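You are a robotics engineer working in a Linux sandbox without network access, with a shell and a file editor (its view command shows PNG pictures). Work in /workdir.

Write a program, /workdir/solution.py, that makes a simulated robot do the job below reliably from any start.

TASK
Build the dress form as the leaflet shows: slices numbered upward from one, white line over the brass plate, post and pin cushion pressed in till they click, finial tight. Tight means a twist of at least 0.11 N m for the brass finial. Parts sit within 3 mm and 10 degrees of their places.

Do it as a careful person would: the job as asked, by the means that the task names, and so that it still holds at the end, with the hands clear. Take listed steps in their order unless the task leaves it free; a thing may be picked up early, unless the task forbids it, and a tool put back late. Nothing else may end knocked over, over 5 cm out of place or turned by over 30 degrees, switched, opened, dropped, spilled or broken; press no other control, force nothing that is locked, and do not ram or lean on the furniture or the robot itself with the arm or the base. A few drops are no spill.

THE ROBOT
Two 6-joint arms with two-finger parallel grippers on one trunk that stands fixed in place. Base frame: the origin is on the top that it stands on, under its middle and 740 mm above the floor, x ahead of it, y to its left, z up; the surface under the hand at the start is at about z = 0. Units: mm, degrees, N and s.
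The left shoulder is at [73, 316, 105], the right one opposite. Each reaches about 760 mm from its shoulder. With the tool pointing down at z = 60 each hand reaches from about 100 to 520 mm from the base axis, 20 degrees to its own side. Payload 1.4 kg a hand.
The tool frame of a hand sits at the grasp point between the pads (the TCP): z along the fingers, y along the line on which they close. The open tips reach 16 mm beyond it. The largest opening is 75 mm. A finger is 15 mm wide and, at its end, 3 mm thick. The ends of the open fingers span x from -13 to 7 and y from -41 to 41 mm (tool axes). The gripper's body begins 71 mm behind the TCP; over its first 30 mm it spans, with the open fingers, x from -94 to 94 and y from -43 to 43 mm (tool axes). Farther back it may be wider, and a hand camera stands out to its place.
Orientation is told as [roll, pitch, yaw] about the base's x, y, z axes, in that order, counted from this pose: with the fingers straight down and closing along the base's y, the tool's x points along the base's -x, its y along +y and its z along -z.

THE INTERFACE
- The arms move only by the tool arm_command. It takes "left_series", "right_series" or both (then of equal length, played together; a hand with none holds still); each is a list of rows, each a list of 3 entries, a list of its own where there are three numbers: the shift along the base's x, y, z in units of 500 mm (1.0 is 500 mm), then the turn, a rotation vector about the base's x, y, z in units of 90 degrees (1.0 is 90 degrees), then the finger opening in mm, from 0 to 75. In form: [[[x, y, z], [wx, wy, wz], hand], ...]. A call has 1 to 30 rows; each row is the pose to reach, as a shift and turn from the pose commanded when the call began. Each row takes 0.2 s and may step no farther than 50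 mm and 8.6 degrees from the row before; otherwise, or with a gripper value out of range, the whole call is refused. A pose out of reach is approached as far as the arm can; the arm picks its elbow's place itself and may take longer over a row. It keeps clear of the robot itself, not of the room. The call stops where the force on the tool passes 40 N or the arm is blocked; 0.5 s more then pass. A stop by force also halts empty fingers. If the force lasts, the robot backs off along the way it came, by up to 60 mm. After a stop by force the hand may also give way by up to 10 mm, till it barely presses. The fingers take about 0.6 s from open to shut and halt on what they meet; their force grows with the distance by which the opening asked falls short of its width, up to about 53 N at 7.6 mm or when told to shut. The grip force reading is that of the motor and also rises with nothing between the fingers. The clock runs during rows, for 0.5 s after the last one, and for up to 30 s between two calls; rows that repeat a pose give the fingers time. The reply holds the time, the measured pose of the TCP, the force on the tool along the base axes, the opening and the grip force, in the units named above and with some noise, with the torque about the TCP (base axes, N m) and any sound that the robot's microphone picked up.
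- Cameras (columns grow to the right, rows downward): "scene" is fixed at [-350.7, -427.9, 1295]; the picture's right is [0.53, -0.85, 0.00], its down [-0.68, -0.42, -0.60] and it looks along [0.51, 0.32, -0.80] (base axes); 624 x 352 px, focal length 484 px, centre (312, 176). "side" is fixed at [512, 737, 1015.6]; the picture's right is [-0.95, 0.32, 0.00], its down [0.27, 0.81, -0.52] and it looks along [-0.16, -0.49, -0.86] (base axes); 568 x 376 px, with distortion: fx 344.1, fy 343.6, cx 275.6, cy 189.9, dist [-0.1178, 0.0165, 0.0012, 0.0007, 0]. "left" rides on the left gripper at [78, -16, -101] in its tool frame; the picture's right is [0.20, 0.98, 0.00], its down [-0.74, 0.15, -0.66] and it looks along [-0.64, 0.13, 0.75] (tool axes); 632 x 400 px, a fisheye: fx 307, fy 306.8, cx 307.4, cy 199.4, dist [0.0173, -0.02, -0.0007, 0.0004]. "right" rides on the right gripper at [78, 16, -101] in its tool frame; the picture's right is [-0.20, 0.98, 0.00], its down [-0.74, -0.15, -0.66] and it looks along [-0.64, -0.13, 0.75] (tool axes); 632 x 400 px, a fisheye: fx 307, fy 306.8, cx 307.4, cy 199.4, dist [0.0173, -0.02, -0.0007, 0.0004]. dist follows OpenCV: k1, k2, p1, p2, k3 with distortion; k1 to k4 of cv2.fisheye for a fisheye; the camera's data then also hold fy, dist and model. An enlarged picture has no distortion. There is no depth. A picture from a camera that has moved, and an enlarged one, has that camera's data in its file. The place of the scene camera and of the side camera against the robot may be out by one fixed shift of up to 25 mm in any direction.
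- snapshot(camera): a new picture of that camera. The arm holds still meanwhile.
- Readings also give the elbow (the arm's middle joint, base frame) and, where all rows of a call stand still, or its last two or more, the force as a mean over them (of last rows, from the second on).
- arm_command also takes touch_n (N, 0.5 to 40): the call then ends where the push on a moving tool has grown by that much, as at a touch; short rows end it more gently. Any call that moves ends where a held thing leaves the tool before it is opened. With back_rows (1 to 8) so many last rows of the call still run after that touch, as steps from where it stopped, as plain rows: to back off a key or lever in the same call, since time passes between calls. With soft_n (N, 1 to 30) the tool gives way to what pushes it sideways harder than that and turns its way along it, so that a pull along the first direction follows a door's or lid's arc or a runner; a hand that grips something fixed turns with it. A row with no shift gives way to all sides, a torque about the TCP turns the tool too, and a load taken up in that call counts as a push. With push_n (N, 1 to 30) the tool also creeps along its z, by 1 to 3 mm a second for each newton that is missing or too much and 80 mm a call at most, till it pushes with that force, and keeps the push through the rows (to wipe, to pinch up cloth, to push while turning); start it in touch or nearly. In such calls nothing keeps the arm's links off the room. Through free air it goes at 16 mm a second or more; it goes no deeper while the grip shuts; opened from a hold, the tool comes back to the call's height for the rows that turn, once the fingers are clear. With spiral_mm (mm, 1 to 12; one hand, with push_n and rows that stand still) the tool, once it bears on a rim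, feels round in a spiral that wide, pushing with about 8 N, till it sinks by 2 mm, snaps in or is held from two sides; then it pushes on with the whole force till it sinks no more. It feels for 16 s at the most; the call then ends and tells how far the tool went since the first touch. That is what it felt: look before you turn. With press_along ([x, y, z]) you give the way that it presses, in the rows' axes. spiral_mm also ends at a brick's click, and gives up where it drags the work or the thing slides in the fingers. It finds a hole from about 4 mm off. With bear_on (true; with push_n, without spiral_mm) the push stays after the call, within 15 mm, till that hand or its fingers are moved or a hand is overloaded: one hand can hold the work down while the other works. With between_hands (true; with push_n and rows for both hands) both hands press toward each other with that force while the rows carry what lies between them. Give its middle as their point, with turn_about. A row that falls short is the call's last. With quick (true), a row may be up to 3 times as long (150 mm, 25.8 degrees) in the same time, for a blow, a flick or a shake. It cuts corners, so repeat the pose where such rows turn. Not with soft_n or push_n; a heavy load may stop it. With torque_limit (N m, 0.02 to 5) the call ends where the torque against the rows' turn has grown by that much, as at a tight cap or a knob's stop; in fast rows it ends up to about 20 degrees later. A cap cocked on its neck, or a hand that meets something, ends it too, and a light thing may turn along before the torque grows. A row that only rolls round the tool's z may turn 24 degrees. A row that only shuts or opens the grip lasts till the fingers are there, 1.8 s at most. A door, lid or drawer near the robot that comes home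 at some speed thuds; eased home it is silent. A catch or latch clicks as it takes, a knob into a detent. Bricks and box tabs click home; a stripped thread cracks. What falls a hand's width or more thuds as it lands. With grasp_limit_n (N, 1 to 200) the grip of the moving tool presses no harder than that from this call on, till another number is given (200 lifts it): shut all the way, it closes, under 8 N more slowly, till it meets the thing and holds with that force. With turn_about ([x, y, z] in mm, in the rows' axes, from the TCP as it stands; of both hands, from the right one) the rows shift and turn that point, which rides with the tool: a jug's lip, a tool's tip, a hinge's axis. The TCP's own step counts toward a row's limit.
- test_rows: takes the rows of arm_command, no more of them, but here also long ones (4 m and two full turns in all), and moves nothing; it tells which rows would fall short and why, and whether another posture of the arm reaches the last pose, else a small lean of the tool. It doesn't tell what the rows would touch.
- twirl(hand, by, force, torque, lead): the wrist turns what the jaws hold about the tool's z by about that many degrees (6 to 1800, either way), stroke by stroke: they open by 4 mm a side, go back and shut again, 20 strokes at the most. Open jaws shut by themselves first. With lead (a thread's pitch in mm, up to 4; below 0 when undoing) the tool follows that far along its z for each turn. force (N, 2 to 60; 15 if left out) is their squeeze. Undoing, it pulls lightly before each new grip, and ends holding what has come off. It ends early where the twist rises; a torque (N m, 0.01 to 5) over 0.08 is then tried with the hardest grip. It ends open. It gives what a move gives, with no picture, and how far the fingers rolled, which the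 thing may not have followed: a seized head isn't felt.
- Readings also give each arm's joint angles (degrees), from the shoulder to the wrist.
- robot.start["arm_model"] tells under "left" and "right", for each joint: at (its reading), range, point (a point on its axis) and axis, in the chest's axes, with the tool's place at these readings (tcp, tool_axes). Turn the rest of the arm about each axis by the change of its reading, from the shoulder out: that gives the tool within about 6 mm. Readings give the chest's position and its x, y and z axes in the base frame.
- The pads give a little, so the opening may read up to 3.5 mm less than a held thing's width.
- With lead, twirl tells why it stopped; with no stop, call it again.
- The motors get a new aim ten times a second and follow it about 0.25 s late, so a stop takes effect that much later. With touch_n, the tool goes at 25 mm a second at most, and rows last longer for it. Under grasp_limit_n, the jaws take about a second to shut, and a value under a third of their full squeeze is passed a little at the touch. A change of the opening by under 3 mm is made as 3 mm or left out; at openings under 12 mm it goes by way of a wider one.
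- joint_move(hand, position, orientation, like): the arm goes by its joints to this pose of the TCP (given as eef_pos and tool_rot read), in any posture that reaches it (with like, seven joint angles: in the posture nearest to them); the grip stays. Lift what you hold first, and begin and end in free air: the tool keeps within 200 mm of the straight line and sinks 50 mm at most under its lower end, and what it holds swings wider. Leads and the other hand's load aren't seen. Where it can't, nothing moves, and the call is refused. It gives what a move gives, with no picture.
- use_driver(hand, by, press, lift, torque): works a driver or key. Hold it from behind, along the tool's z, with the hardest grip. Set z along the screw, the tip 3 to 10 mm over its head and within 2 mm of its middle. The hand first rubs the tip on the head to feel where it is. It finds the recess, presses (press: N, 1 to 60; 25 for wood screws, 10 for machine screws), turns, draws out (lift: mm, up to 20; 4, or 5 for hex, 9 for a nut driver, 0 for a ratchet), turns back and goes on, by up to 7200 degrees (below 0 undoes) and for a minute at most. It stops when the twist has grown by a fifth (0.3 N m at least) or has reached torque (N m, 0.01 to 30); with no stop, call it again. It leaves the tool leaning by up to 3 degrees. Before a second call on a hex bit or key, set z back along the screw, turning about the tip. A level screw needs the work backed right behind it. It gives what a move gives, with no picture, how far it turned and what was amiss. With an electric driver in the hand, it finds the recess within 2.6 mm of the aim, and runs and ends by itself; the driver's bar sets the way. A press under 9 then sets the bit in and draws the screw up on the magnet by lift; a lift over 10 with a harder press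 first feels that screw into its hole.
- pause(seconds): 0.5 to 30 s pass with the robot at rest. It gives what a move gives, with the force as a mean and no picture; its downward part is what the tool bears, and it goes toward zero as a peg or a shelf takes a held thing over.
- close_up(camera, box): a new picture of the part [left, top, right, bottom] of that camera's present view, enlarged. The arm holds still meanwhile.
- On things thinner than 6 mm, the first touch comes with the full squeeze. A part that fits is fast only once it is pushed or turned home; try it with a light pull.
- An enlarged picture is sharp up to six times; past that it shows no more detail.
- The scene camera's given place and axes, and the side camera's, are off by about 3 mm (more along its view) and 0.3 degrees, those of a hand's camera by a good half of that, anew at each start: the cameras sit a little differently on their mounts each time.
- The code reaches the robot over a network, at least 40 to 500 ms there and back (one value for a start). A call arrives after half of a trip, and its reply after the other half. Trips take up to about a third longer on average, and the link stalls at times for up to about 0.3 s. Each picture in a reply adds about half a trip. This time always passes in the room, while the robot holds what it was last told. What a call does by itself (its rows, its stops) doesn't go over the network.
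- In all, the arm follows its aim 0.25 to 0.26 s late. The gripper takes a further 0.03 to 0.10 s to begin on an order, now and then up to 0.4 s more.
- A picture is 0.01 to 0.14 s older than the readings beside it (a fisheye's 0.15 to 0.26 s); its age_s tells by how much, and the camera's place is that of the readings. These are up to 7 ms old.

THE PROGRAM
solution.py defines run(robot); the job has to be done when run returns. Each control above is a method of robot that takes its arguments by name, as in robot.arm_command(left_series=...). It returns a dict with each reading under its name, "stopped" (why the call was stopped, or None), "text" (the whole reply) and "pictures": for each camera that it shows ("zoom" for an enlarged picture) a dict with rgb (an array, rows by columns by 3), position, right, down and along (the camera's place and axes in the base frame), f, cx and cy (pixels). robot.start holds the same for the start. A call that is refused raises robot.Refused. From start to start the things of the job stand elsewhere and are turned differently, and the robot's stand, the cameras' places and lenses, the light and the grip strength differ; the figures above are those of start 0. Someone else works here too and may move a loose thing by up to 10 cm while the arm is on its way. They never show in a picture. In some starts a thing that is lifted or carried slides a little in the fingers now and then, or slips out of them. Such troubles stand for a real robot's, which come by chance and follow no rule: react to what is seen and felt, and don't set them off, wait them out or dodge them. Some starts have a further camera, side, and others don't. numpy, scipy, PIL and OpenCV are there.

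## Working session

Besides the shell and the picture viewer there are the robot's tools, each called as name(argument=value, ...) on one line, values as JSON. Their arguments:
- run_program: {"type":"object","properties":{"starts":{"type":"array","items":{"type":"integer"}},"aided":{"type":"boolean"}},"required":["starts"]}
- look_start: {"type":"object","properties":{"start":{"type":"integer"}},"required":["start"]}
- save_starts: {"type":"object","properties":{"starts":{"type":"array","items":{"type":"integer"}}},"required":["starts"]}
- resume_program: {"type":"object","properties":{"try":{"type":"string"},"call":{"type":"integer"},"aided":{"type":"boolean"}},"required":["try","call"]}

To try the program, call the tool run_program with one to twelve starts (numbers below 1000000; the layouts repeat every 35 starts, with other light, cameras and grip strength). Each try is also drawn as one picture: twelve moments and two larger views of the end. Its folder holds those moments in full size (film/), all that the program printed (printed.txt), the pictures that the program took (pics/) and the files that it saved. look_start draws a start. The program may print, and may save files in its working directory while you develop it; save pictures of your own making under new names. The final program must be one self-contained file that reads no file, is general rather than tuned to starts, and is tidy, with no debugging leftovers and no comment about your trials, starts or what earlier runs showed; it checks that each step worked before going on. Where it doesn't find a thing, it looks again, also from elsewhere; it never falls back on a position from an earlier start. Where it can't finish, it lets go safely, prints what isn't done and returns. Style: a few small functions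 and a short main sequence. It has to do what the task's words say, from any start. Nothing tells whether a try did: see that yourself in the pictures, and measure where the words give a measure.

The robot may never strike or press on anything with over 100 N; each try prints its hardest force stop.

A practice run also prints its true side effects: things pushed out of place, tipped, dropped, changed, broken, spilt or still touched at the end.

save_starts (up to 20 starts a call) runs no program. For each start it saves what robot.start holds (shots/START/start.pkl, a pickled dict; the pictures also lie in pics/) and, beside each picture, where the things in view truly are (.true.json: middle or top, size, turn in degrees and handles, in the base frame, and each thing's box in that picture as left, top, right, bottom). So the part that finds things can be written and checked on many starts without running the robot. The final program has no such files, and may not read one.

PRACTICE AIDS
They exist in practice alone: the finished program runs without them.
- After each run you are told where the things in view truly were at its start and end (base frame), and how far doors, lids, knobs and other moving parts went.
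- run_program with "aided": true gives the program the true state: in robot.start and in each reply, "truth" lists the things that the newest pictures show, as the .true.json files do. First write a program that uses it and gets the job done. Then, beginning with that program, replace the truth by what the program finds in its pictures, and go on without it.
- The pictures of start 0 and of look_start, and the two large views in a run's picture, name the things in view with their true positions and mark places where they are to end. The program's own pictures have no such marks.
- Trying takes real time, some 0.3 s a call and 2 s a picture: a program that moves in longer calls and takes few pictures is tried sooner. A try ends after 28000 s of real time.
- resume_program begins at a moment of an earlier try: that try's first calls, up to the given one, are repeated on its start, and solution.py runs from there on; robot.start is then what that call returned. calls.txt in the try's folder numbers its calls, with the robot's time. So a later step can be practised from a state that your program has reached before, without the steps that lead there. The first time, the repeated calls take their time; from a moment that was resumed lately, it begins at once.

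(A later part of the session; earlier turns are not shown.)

```bash
cd /workdir; ls; wc -l src/*.py dev/*.py *.py; cat src/a_geom.py src/b_pic.py
```

```text
__pycache__
ba.py
build.py
data
dev
devlib.py
fitm.py
kin.py
lib.py
meas.py
meas2.py
meas3.py
meas4.py
meas5.py
meas6.py
mock.py
mock2.py
mont.py
pics
runs
sfm.py
shots
solution.py
src
start0
t1.py
t2.py
t3.py
t4.py
t5.py
t6.py
t7.py
t8.py
t9.py
t_b.py
t_cov.py
t_f.py
t_g.py
t_m.py
t_o.py
t_s.py
t_s2.py
t_survey.py
t_z.py
truth.py
v
   183 src/a_geom.py
   103 src/b_pic.py
   333 src/c_arm.py
   132 src/d_cal.py
   206 src/e_fit.py
   153 src/f_things.py
    66 src/g_bench.py
   109 src/h_table.py
   147 src/h_ufind.py
   223 src/i_handle.py
   291 src/j_job.py
    38 dev/close.py
    51 dev/e1.py
     9 dev/e2.py
    85 dev/e3.py
    57 dev/e4.py
    19 dev/e5.py
    62 dev/e6.py
    34 dev/e7.py
    12 dev/guard.py
    28 dev/probe.py
    11 dev/resume0.py
    13 dev/survey.py
   102 dev/trace.py
    23 dev/w0.py
    30 ba.py
     6 build.py
   114 devlib.py
    39 fitm.py
    68 kin.py
  1946 lib.py
    48 meas.py
    26 meas2.py
    32 meas3.py
    14 meas4.py
    32 meas5.py
    12 meas6.py
    51 mock.py
    13 mock2.py
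    12 mont.py
    48 sfm.py
  1946 solution.py
    26 t1.py
    22 t2.py
    34 t3.py
     9 t4.py
     7 t5.py
    10 t6.py
    12 t7.py
    13 t8.py
    20 t9.py
    11 t_b.py
    36 t_cov.py
    15 t_f.py
    20 t_g.py
    12 t_m.py
    22 t_o.py
     5 t_s.py
    21 t_s2.py
    12 t_survey.py
    21 t_z.py
     9 truth.py
  7264 total
"""Builds the dress form with the two arms and their hand cameras.

Lengths are in mm, angles in degrees, poses are 4 x 4 matrices in the base frame.
"""
import copy
import itertools
from dataclasses import dataclass, field

import cv2
import numpy as np
from scipy import ndimage
from scipy.linalg import block_diag
from scipy.spatial import cKDTree
from scipy.spatial.transform import Rotation

UP = np.array([0.0, 0.0, 1.0])
DOWN = np.diag([-1.0, 1.0, -1.0])


class Failed(Exception):
    """A step did not work."""


# ---------------------------------------------------------------- geometry

def rot(vector):
    return Rotation.from_rotvec(np.array(vector, float), degrees=True).as_matrix()


def rotvec(matrix):
    return Rotation.from_matrix(matrix[..., :3, :3]).as_rotvec(degrees=True)


def frame(axes=np.eye(3), at=(0, 0, 0)):
    axes, at = np.asarray(axes, float), np.asarray(at, float)
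    pose = np.zeros(np.broadcast_shapes(axes.shape[:-2], at.shape[:-1]) + (4, 4))
    pose[..., :3, :3], pose[..., :3, 3], pose[..., 3, 3] = axes, at, 1
    return pose


def inv(pose):
    return np.linalg.inv(pose)


def apply(pose, points):
    return np.asarray(points, float) @ np.swapaxes(pose[..., :3, :3], -1, -2) + (
        pose[..., None, :3, 3] if pose.ndim > 2 else pose[:3, 3])


def shifted(pose, by):
    return frame(at=by) @ pose


def turned(pose, vector, about):
    return frame(rot(vector), about) @ frame(at=-np.asarray(about, float)) @ pose


def norm(v):
    return np.linalg.norm(v, axis=-1)


def unit(v):
    return v / (norm(v)[..., None] + 1e-12)


def wrap(angle, period=360):
    return (angle + period / 2) % period - period / 2


def heading(v):
    return np.degrees(np.arctan2(v[..., 1], v[..., 0]))


def toward(angle):
    a = np.radians(angle)
    return np.stack([np.cos(a), np.sin(a), 0 * a], -1)


def lean(pose):
    return np.degrees(np.arccos(np.clip(pose[2, 2], -1, 1)))


def apart(a, b):
    """Distance and angle between poses."""
    cosine = ((a[..., :3, :3] * b[..., :3, :3]).sum((-1, -2)) - 1) / 2
    return norm(a[..., :3, 3] - b[..., :3, 3]), np.degrees(np.arccos(np.clip(cosine, -1, 1)))


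def flat(at, yaw=0.0):
    return frame(rot(UP * yaw), at)


def tool(at, azimuth, tilt=0.0, spin=0.0):
    """Hand pose whose fingers lean from straight down toward the azimuth; the camera trails them."""
    return frame(rot(UP * azimuth) @ rot([0, -tilt, 0]) @ rot(UP * spin) @ DOWN, at)


def between(a, b, step=20.0, turn=6.0):
    """Poses along the straight way from a (left out) to b."""
    distance, angle = apart(a, b)
    count = int(max(distance / step, angle / turn)) + 1
    part = np.arange(1, count + 1)[:, None] / count
    return frame(rot(part * rotvec(b @ inv(a))) @ a[:3, :3], a[:3, 3] + part * (b[:3, 3] - a[:3, 3]))


def filled(corners, step):
    """Points spread over a box-like solid given by its 2 x 2 x 2 corners."""
    grid = np.array(corners, float)
    for axis in range(3):
        low, high = np.take(grid, [0], axis), np.take(grid, [1], axis)
        count = int(norm(high - low).max() / step) + 2
        grid = np.concatenate([low + (high - low) * t for t in np.linspace(0, 1, count)], axis)
    skin = np.ones(grid.shape[:3], bool)
    skin[1:-1, 1:-1, 1:-1] = False
    return grid[skin]


def box(xs, ys, zs):
    return np.array([[[(x, y, z) for z in zs] for y in ys] for x in xs], float)


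# ---------------------------------------------------------------- the arm's build

SHOULDER = np.array([20.0, 0.0, 105.0])
UPPER_ARM, FOREARM, FOREARM_BEND, WRIST_LINK = 264.0, 252.2, 13.76, 74.0
WRIST_TO_TCP = np.array([44.0, 0.0, 166.3])
JOINT_LOW = np.array([-140.0, -88, 16, -88, -88, -118])
JOINT_HIGH = np.array([140.0, 118, 175, 88, 88, 118])
JOINT_STIFFNESS = np.radians([80.0, 80, 80, 10, 10, 10])
JOINT_LAG = np.array([0.15, 0.27, 0.1, 0.3, 0.22, 0.25])
FINGER_SECTIONS = [(16, -9, 7, 3), (6, -14, 7, 5), (-20, -36, 8, 12), (-48, -66, 10, 19),
                   (-62, -94, 11, 23), (-78, -94, 11, 23)]


def links(q, foot):
    """Shoulder, elbow, forearm end, wrist and tool pose for joint angles q."""
    q = np.asarray(q, float)
    swing = frame(rot(q[..., :1] * UP), foot)

    def pitched(angle):
        return frame(rot(angle[..., None] * [0, 1, 0]))

    shoulder = swing @ frame(at=SHOULDER) @ pitched(q[..., 1])
    elbow = shoulder @ frame(at=UP * UPPER_ARM) @ pitched(q[..., 2] - FOREARM_BEND)
    end = elbow @ frame(at=UP * FOREARM) @ pitched(q[..., 3] + FOREARM_BEND - 180)
    wrist = end @ frame(at=-UP * WRIST_LINK) @ frame(rot(q[..., 4:5] * [1, 0, 0]))
    hand = wrist @ frame(rot(q[..., 5:6] * UP) @ DOWN) @ frame(at=WRIST_TO_TCP)
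    return shoulder, elbow, end, wrist, hand


def solve_joints(pose, foot):
    """Joint angles for a tool pose; nan where it is out of reach."""
    wrist = pose[..., :3, 3] - pose[..., :3, :3] @ WRIST_TO_TCP - foot
    yaw = heading(wrist)
    m = rot(-yaw[..., None] * UP) @ pose[..., :3, :3] @ DOWN
    pitch = np.arctan2(m[..., 0, 2], m[..., 2, 2])
    out = norm(wrist[..., :2]) + WRIST_LINK * np.sin(pitch) - SHOULDER[0]
    high = wrist[..., 2] + WRIST_LINK * np.cos(pitch) - SHOULDER[2]
    cosine = (out ** 2 + high ** 2 - UPPER_ARM ** 2 - FOREARM ** 2) / (2 * UPPER_ARM * FOREARM)
    bend = np.arccos(np.where(np.abs(cosine) <= 1, cosine, np.nan))
    lift = np.arctan2(out, high) - np.arctan2(FOREARM * np.sin(bend), UPPER_ARM + FOREARM * np.cos(bend))
    bend = bend + np.radians(FOREARM_BEND)
    rest = [lift, bend, np.pi + pitch - lift - bend, np.arcsin(np.clip(-m[..., 1, 2], -1, 1)),
            np.arctan2(m[..., 1, 0], m[..., 1, 1])]
    return np.stack([yaw, *np.degrees(rest)], -1)


def leeway(q):
    """How far each joint is from its ends; toward the stretched elbow, that counts by the reach that is left."""
    left = np.minimum(q - JOINT_LOW, JOINT_HIGH - q)
    left[..., 2] = np.minimum(left[..., 2], (q[..., 2] - FOREARM_BEND) ** 2 / 160 - 1.1)
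    return left


def finger_solids(gap):
    """Convex pieces of both fingers, in the tool frame."""
    return [np.array([[[(x, side * (gap / 2 + y), z) for y in (0, thick)] for x in (back, front)]
                      for z, back, front, thick in pair])
            for side in (-1, 1) for pair in zip(FINGER_SECTIONS, FINGER_SECTIONS[1:])]


PALM = box((-94, 12), (-45, 45), (-95, -71))
MOTOR = box((-85, -12), (-31, 31), (-195, -95))


# ---------------------------------------------------------------- pictures

class Picture:
    """A picture of a hand camera with its lens and its calibrated pose."""

    def __init__(self, data, hand, joints, mount, gap):
        self.rgb = np.asarray(data["rgb"])
        self.hand, self.joints, self.gap = hand, joints, gap
        self.centre = np.array([data["cx"], data["cy"]]) - 0.5
        self.focal = np.array([data["f"], data.get("fy", data["f"])])
        self.lens = data["dist"] if data.get("model") == "fisheye" else None
        axes = Rotation.from_matrix(np.transpose([data["right"], data["down"], data["along"]]))
        self.read_pose = frame(axes.as_matrix(), data["position"])
        self.pose, self.mount = self.read_pose, mount
        self._free, self._smoothed = None, {}

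    @property
    def eye(self):
        return self.pose[:3, 3]

    def bend(self, angle):
        return 1 + np.polyval([*self.lens[::-1], 0], angle ** 2)

    def pixels(self, local):
        if self.lens is None:
            plane = local[..., :2] / np.maximum(local[..., 2:], 1e-3)
        else:
            angle = np.minimum(np.arctan2(norm(local[..., :2]), local[..., 2]), 1.5)
            plane = unit(local[..., :2]) * (angle * self.bend(angle))[..., None]
        return np.clip(plane * self.focal + self.centre, -9000, 9000)

    def project(self, points):
        return self.pixels(apply(inv(self.pose), points))

    def rays(self, pixels):
        """Directions in the camera's own axes."""
        plane = (np.asarray(pixels, float) - self.centre) / self.focal
        if self.lens is None:
            return unit(np.concatenate([plane, np.ones_like(plane[..., :1])], -1))
        angle = radius = norm(plane)
        for _ in range(6):
            angle = radius / self.bend(angle)
        return np.concatenate([unit(plane) * np.sin(angle)[..., None], np.cos(angle)[..., None]], -1)

    def cover(self, solids, margin=1.5):
        """Mask of the pixels within a margin (mm) of convex solids, each given by points on it."""
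        mask = np.zeros(self.rgb.shape[:2], np.uint8)
        distance = max([norm(solid - self.eye).mean() for solid in solids[:1]] + [100])
        for solid in solids:
            cv2.fillConvexPoly(mask, cv2.convexHull(self.project(solid).astype(np.int32)), 1)
        return cv2.distanceTransform(1 - mask, cv2.DIST_L2, 3) <= margin * self.focal[0] / distance

    @property
    def free(self):
        """Mask of the pixels that show neither the gripper nor the lens's rim."""
        if self._free is None:
            hand = self.pose @ inv(self.mount)
            self._free = ~self.cover([apply(hand, filled(solid, 15)) for solid in finger_solids(self.gap) + [PALM + 5 * UP]])
            if self.lens is not None:
                grid = np.indices(self._free.shape)[::-1].transpose(1, 2, 0)
                self._free &= norm(grid - self.centre) < self.focal[0]
            self._free[[0, 1, -2, -1]] = self._free[:, [0, 1, -2, -1]] = False
        return self._free

    def without(self, solids, margin=1.5):
        """A copy in which these solids hide what is behind them."""
        other = copy.copy(self)
        other._free = self.free & ~self.cover(solids, margin)
        return other

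    def shows(self, pixels):
        height, width = self.free.shape
        u, v = np.moveaxis(np.rint(pixels).astype(int), -1, 0)
        return self.free[np.clip(v, 0, height - 1), np.clip(u, 0, width - 1)]

    def colours(self, pixels, image=None):
        """Colours at an array of pixels."""
        image = self.rgb if image is None else image
        where = np.asarray(pixels, np.float32)
        rows = where if where.ndim == 3 else where.reshape(-1, 1, 2)
        found = cv2.remap(image, rows, None, cv2.INTER_LINEAR, borderMode=cv2.BORDER_REPLICATE)
        return found.reshape(where.shape[:-1] + image.shape[2:]).astype(np.float32)

    def smoothed(self, pixels):
        """The picture on a logarithmic scale, blurred for sampling it in steps of so many pixels."""
        level = int(np.clip(round(np.log2(pixels)), 0, 4))
        if level not in self._smoothed:
            self._smoothed[level] = np.log(cv2.GaussianBlur(self.rgb.astype(np.float32), None, 0.6 * 2 ** level) + 25)
        return self._smoothed[level]

    def lines(self, pixels):
        """Edges, widened to about so many pixels, as the cosine and sine of twice their direction."""
        level = int(np.clip(round(np.log2(pixels)), 0, 4))
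        if -level - 1 not in self._smoothed:
            image = self.smoothed(2 ** level / 2)
            across, down = (cv2.Sobel(image, cv2.CV_32F, *order, scale=max(1, 2 ** level / 2) / 4) for order in ((1, 0), (0, 1)))
            power = (across ** 2 + down ** 2).sum(2)
            field = np.dstack([(down ** 2 - across ** 2).sum(2), -2 * (across * down).sum(2)])
            field /= (0.5 * power + cv2.GaussianBlur(power, None, 1.5 * 2 ** level) + 0.06 ** 2)[..., None]
            self._smoothed[-level - 1] = cv2.GaussianBlur(field, None, 0.6 * 2 ** level)
        return self._smoothed[-level - 1] * self.free[..., None]
```

```bash
cd /workdir; cat src/c_arm.py
```

```text
# ---------------------------------------------------------------- one arm

OFFSET, SAG, MOUNT_TURN, MOUNT_SHIFT, FOOT_SHIFT = slice(0, 6), 6, slice(7, 10), slice(10, 13), slice(13, 16)
ERROR_SPREAD = np.array([1.5, 1.5, 1.5, 4, 4, 4, 0.3, 0.2, 0.2, 0.2, 1.5, 1.5, 2.0, 6, 4, 4])


class Arm:
    """One arm: its readings, its calibration and its elementary moves.

    Poses going in and out are true poses; the calibration turns them into readings and back.
    """

    def __init__(self, robot, name):
        self.robot, self.name, self.reply = robot, name, robot.start
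        self.foot = np.array([*robot.start["arm_model"][name]["point"][0][:2], 0.0])
        self.side = np.sign(self.foot[1])
        self.errors, self.stand = np.zeros(len(ERROR_SPREAD)), frame()
        self.aim, self.lead, self.gap, self.load, self.held = self.joints, np.zeros(6), 75.0, None, None
        self.fisheye = Picture(robot.start["pictures"][name], name, None, None, self.gap)
        self.given_mount = inv(self.reading) @ self.fisheye.read_pose
        self.sounds = ""

    def value(self, key):
        return np.array(self.reply[f"{self.name}_{key}"], float)

    @property
    def reading(self):
        axes = Rotation.from_euler("xyz", self.value("tool_rot"), degrees=True).as_matrix()
        return frame(axes @ DOWN, self.value("eef_pos"))

    @property
    def clicked(self):
        return "snap" in self.sounds or "click" in self.sounds

    def read_joints(self, reading):
        return solve_joints(reading, self.foot)

    @property
    def joints(self):
        yaw, lift, _, bend, pitch, swing, spin = self.value("joint angles")
        q = self.read_joints(self.reading)
        told = np.array([-self.side * yaw, lift, bend, pitch, self.side * (swing - 90), self.side * spin])
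        return q if np.abs(q - told).max() < 1 else told

    def slack(self, q, errors=None):
        """True joint angles less the read ones."""
        errors = self.errors if errors is None else errors
        reach = np.sin(np.radians(q[..., 1])) + 0.6 * np.sin(np.radians(q[..., 1] + q[..., 2] - FOREARM_BEND))
        return errors[OFFSET] + errors[SAG] * reach[..., None] * np.eye(6)[1]

    def true_pose(self, q, errors=None):
        errors = self.errors if errors is None else errors
        return self.stand @ links(q + self.slack(q, errors), self.foot + errors[FOOT_SHIFT])[-1]

    def mount(self, errors=None):
        errors = self.errors if errors is None else errors
        return self.given_mount @ frame(rot(errors[MOUNT_TURN]), errors[MOUNT_SHIFT])

    @property
    def pose(self):
        return self.true_pose(self.joints)

    def joints_for(self, pose, margin=2.0):
        """Joint readings at which the tool truly has this pose; nan where there are none."""
        q = solve_joints(inv(self.stand) @ pose, self.foot + self.errors[FOOT_SHIFT])
        q = q - self.slack(q)
        inside = leeway(q).min(-1) > margin
        return np.where(inside[..., None], q, np.nan)

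    def reaches(self, poses, margin=2.0):
        return bool(np.isfinite(self.joints_for(np.asarray(poses), margin)).all())

    def play(self, joints, rest=0, **options):
        """Commands a series of joint readings, as far as there are any. Returns why it was stopped, or None.

        Each joint is told to go a little farther, by as much as its friction holds it back.
        """
        within = np.logical_and.accumulate(np.isfinite(joints).all(1))
        series = [self.aim + self.lead]
        for q in joints[within]:
            self.aim, self.lead = q, np.clip(self.lead + 4 * (q - self.aim), -JOINT_LAG, JOINT_LAG)
            series.append(self.aim + self.lead)
        stopped = self.command(links(series + series[-1:] * rest, self.foot)[-1], **options)
        if stopped:
            self.aim, self.lead = self.joints, np.zeros(6)
        return stopped or (None if within.all() else "out of reach")

    def command(self, readings, **options):
        """Moves the tool from the first of these poses through the others."""
        readings = [readings[0]] + [pose for a, b in zip(readings, readings[1:]) for pose in between(a, b, 48, 8.3)]
        while len(readings) > 1:
            origin, size = readings[0], 1
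            while size < min(30, len(readings) - 1) and apart(readings[size + 1], origin)[1] < 150:
                size += 1
            rows = [[((pose[:3, 3] - origin[:3, 3]) / 500).tolist(),
                     (rotvec(pose @ inv(origin)) / 90).tolist(), float(self.gap)] for pose in readings[1:size + 1]]
            self.reply, readings = self.robot.arm_command(**{f"{self.name}_series": rows}, **options), readings[size:]
            self.sounds += " ".join(line for line in self.reply["text"].splitlines() if line.startswith("heard"))
            if self.reply["stopped"] or "out of reach" in self.reply["text"]:
                return self.reply["stopped"] or "out of reach"
        return None

    @property
    def goal(self):
        """The true pose that was last commanded."""
        return self.true_pose(self.aim)

    def reckon(self):
        """Counts further moves from where the arm is, not from where it was told to be."""
        self.aim = self.joints

    def follow(self, poses, rest=0, **options):
        return self.play(self.joints_for(np.array(poses), margin=-1), rest, **options)

    def line(self, pose, step=15.0, rest=0, **options):
        """Moves straight to a pose."""
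        return self.follow(between(self.goal, pose, step), rest, **options)

    def settle(self, pose, within=0.7, tries=6):
        """Comes to rest at a nearby pose in free air; the last bit is made up by halves, as the joints jitter."""
        for _ in range(tries):
            distance, angle = apart(self.pose, pose)
            if distance < within and angle < within:
                break
            self.reckon()
            if distance < 3.5 and self.reaches(pose, -1):
                self.aim = (self.aim + self.joints_for(pose, -1)) / 2
            self.line(pose, rest=1)
        self.reckon()

    def grip(self, gap, force=200):
        self.gap = gap
        self.play(self.aim[None], rest=1, grasp_limit_n=force)
        return float(self.value("finger_gap"))

    def press(self, origin, force):
        """Sets the soft joints off from a posture so that the tool pushes down with a force and nothing else."""
        slopes = (links(origin + 0.01 * np.eye(6), self.foot)[-1][:, 2, 3] - links(origin, self.foot)[-1][2, 3]) / 0.01
        goal = origin - force * slopes * np.degrees(1e-3) / JOINT_STIFFNESS
        return self.play(joint_steps(self.aim, goal, 1.0), rest=1)

    def place_camera(self, picture):
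        read = links(picture.joints, self.foot)[-1]
        picture.pose = self.true_pose(picture.joints) @ self.mount() @ inv(read @ self.given_mount) @ picture.read_pose
        picture.mount = inv(self.true_pose(picture.joints)) @ picture.pose
        return picture

    def picture(self, data):
        return self.place_camera(Picture(data, self.name, self.joints, None, float(self.value("finger_gap"))))

    def snapshot(self):
        return self.picture(self.robot.snapshot(camera=self.name)["pictures"][self.name])

    def close_up(self, point, radius):
        """An enlarged picture of what lies within a radius of a point."""
        local = apply(inv(self.pose @ self.mount()), point)
        height, width = self.fisheye.rgb.shape[:2]
        half = np.clip(self.fisheye.focal[0] * radius / norm(local), 53, 150)
        u, v = np.clip(self.fisheye.pixels(local), half, [width - half, height - half])
        corners = [int(u - half), int(v - half), int(u + half), int(v + half)]
        return self.picture(self.robot.close_up(camera=self.name, box=corners)["pictures"]["zoom"])

    def hand_solids(self, gap):
        """The hand's convex pieces, in the tool frame."""
        camera = apply(self.mount(), box((-12, 12), (-12, 12), (-24, 0)))
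        stalk = np.array([box((-20, -10), (-5, 5), (-140, -130))[0], (camera[:, :, 0] + camera.mean((0, 1, 2))) / 2])
        return finger_solids(gap) + [PALM, MOTOR, camera, stalk]

    def hand_points(self, gap):
        """Points on the hand, in the tool frame."""
        return np.concatenate([filled(solid, 15 if solid is MOTOR else 9) for solid in self.hand_solids(gap)])

    def body(self, q, hand):
        """Points on the arm and on the hand for rows of joint readings, and whether the hand spares its own arm."""
        shoulder, elbow, end, _, pose = self.stand @ links(q + self.slack(q), self.foot + self.errors[FOOT_SHIFT])
        hand = apply(pose, hand)
        beside = apply(inv(shoulder), hand)
        beside[..., 2] -= np.clip(beside[..., 2], 0, UPPER_ARM)
        post = hand - self.foot - UP * np.clip(hand[..., 2:], 0, SHOULDER[2])
        points = [apply(shoulder, UPPER_POINTS), apply(elbow, FORE_POINTS), apply(end, WRIST_POINTS), hand]
        return np.concatenate(points, -2), np.minimum(norm(beside), norm(post)).min(-1) > 55


UPPER_POINTS = filled(box((-32, 32), (-32, 32), (90, 300)), 22)
FORE_POINTS = filled(box((-55, 45), (-32, 32), (0, 280)), 22)
WRIST_POINTS = filled(box((-30, 85), (-32, 32), (-105, 0)), 22)


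# ---------------------------------------------------------------- free space

class Ground:
    """Heights of everything on the table, on a grid; the arms keep above it."""

    CELL, CORNER, SHAPE = 2.0, np.array([-120.0, -900.0]), (480, 1050)
    PLACES = np.moveaxis(np.indices(SHAPE), 0, -1) * CELL + CORNER

    def __init__(self, heights=None):
        self.heights = np.zeros(self.SHAPE, np.float32) if heights is None else heights.astype(np.float32)

    @classmethod
    def cells(cls, points):
        index = np.rint((np.asarray(points)[..., :2] - cls.CORNER) / cls.CELL).astype(int)
        return np.clip(index[..., 0], 0, cls.SHAPE[0] - 1), np.clip(index[..., 1], 0, cls.SHAPE[1] - 1)

    def at(self, points):
        return self.heights[self.cells(points)]

    def with_solid(self, points):
        """The ground with the outline of these points raised to the highest of them."""
        heights, mask = self.heights.copy(), np.zeros(self.SHAPE, np.uint8)
        cv2.fillConvexPoly(mask, cv2.convexHull(np.stack(self.cells(points)[::-1], -1).astype(np.int32)), 1)
        heights[mask > 0] = np.maximum(heights[mask > 0], np.max(np.asarray(points)[:, 2]))
        return Ground(heights)

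    def with_points(self, points, radius):
        heights = np.zeros(self.SHAPE, np.float32)
        np.maximum.at(heights, self.cells(points), points[:, 2])
        return Ground(np.maximum(self.heights, Ground(heights).grown(radius).heights))

    def grown(self, radius, how=cv2.MORPH_DILATE):
        size = 2 * int(round(radius / self.CELL)) + 1
        return Ground(cv2.morphologyEx(self.heights, how, cv2.getStructuringElement(cv2.MORPH_ELLIPSE, (size, size))))

    def opened(self, radius):
        return self.grown(radius, cv2.MORPH_OPEN)

    @property
    def surface(self):
        return np.dstack([self.PLACES, self.heights])


class Room:
    """Tells how far an arm stays from the floor it may graze and from the things it has to avoid."""

    MARGINS = np.array([1.5, 4, 8, 14, 22])

    def __init__(self, arm, floor, things):
        self.arm, self.floor = arm, floor
        grown = np.array([things.grown(margin).heights for margin in self.MARGINS])
        self.tops = np.where(grown > 0, grown + self.MARGINS[:, None, None], -99).astype(np.float32)

    def margins(self, q, hand):
        """Room above the floor and around things, for rows of joint readings; negative where there is none."""
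        points, spared = self.arm.body(q, hand)
        rows, columns = Ground.cells(points)
        free = (points[..., 2] > self.tops[:, rows, columns]).all(-1) & spared
        return (points[..., 2] - self.floor.heights[rows, columns]).min(-1), np.where(free.T, self.MARGINS, -1).max(-1)

    def margin(self, poses, gap):
        """Room around things for poses of the hand; negative where a pose is barred."""
        q = self.arm.joints_for(np.reshape(poses, (-1, 4, 4)))
        result, hand = np.full(len(q), -1.0), self.arm.hand_points(gap)
        inside = np.flatnonzero(np.isfinite(q[:, 0]))
        for part in np.split(inside, range(100, len(inside), 100)) if len(inside) else []:
            above, around = self.margins(q[part], hand)
            result[part] = np.where(above > -3, around, -1)
        return result.reshape(np.shape(poses)[:-2])


def joint_steps(a, b, size):
    count = int(np.max(np.abs(b - a) * [1.5, 1.3, 1.2, 0.8, 0.7, 0.6]) / size) + 1
    return a + (b - a) * np.arange(1, count + 1)[:, None] / count


def find_path(start, goal, is_free, rng):
    """Waypoints in joint space between two free postures, by two trees that grow together; or None."""
    def passes(a, b):
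        return is_free(joint_steps(a, b, 2.0)).all()

    low = np.minimum(np.minimum(start, goal) - 10, [start[0] - 20, -70, 50, 20, -30, -60])
    high = np.maximum(np.maximum(start, goal) + 10, [start[0] + 20, 30, 150, 84, 30, 60])
    low, high = np.maximum(low, JOINT_LOW + 3), np.minimum(high, JOINT_HIGH - 3)
    trees = [[[start]], [[goal]]]
    path = [start, goal] if passes(start, goal) else None
    for turn in range(1500):
        if path:
            break
        grow, meet = trees[turn % 2], trees[1 - turn % 2]
        wish = rng.uniform(low, high)
        branch = min(grow, key=lambda way: norm(way[-1] - wish))
        step = branch[-1] + (wish - branch[-1]) * min(1, rng.uniform(10, 60) / norm(wish - branch[-1]))
        if passes(branch[-1], step):
            grow.append(branch + [step])
            other = min(meet, key=lambda way: norm(way[-1] - step))
            if passes(step, other[-1]):
                path = (grow[-1] + other[::-1])[::-1 if turn % 2 else 1]
    for _ in range(30 if path and len(path) > 2 else 0):
        fine = [start] + [q for a, b in zip(path, path[1:]) for q in joint_steps(a, b, 12.0)]
        i, j = sorted(rng.choice(len(fine), 2, replace=False))
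        if passes(fine[i], fine[j]):
            path = fine[:i + 1] + fine[j:]
    return path


def row_steps(path, foot):
    """Cuts a joint path into evenly long rows that the arm accepts."""
    fine = np.concatenate([path[:1]] + [joint_steps(a, b, 0.4) for a, b in zip(path, path[1:])])
    poses = links(fine, foot)[-1]
    distance, angle = apart(poses[1:], poses[:-1])
    progress = np.concatenate([[0], np.cumsum(np.maximum(distance / 36, angle / 6.8))])
    count = int(progress[-1]) + 1
    marks = np.concatenate([[0.4], np.arange(1, count), [count - 0.4, count]]) * progress[-1] / count
    return fine[np.minimum(np.searchsorted(progress, marks), len(fine) - 1)]


def travel(room, goal):
    """Moves the room's arm, with what it holds, through free air to a pose."""
    arm = room.arm
    ends = np.array([arm.joints, arm.joints_for(goal)])
    if not np.isfinite(ends).all():
        raise Failed(f"a pose is out of the {arm.name} arm's reach")
    hand, places = arm.hand_points(max(arm.gap, float(arm.value("finger_gap")))), arm.true_pose(ends)
    hand = np.concatenate([hand, apply(arm.held, arm.load.solid)]) if arm.load else hand
    at_ends = np.minimum(*room.margins(ends, hand))
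    if at_ends[1] < 0:
        raise Failed(f"no room for the {arm.name} arm")

    def is_free(q):
        distance, angle = apart(arm.true_pose(q)[:, None], places)
        needed = (at_ends - 3 + (distance + 2 * angle) / 6).min(1)
        return np.minimum(*room.margins(q, hand)) >= np.minimum(needed, most)

    for most in (22, 8):
        path = find_path(*ends, is_free, np.random.default_rng(0))
        if path:
            arm.reckon()
            stopped = arm.play(row_steps(np.array(path), arm.foot), rest=2)
            if stopped:
                raise Failed(f"the {arm.name} arm was stopped on its way: {stopped}")
            return
    raise Failed(f"no free way for the {arm.name} arm")
```

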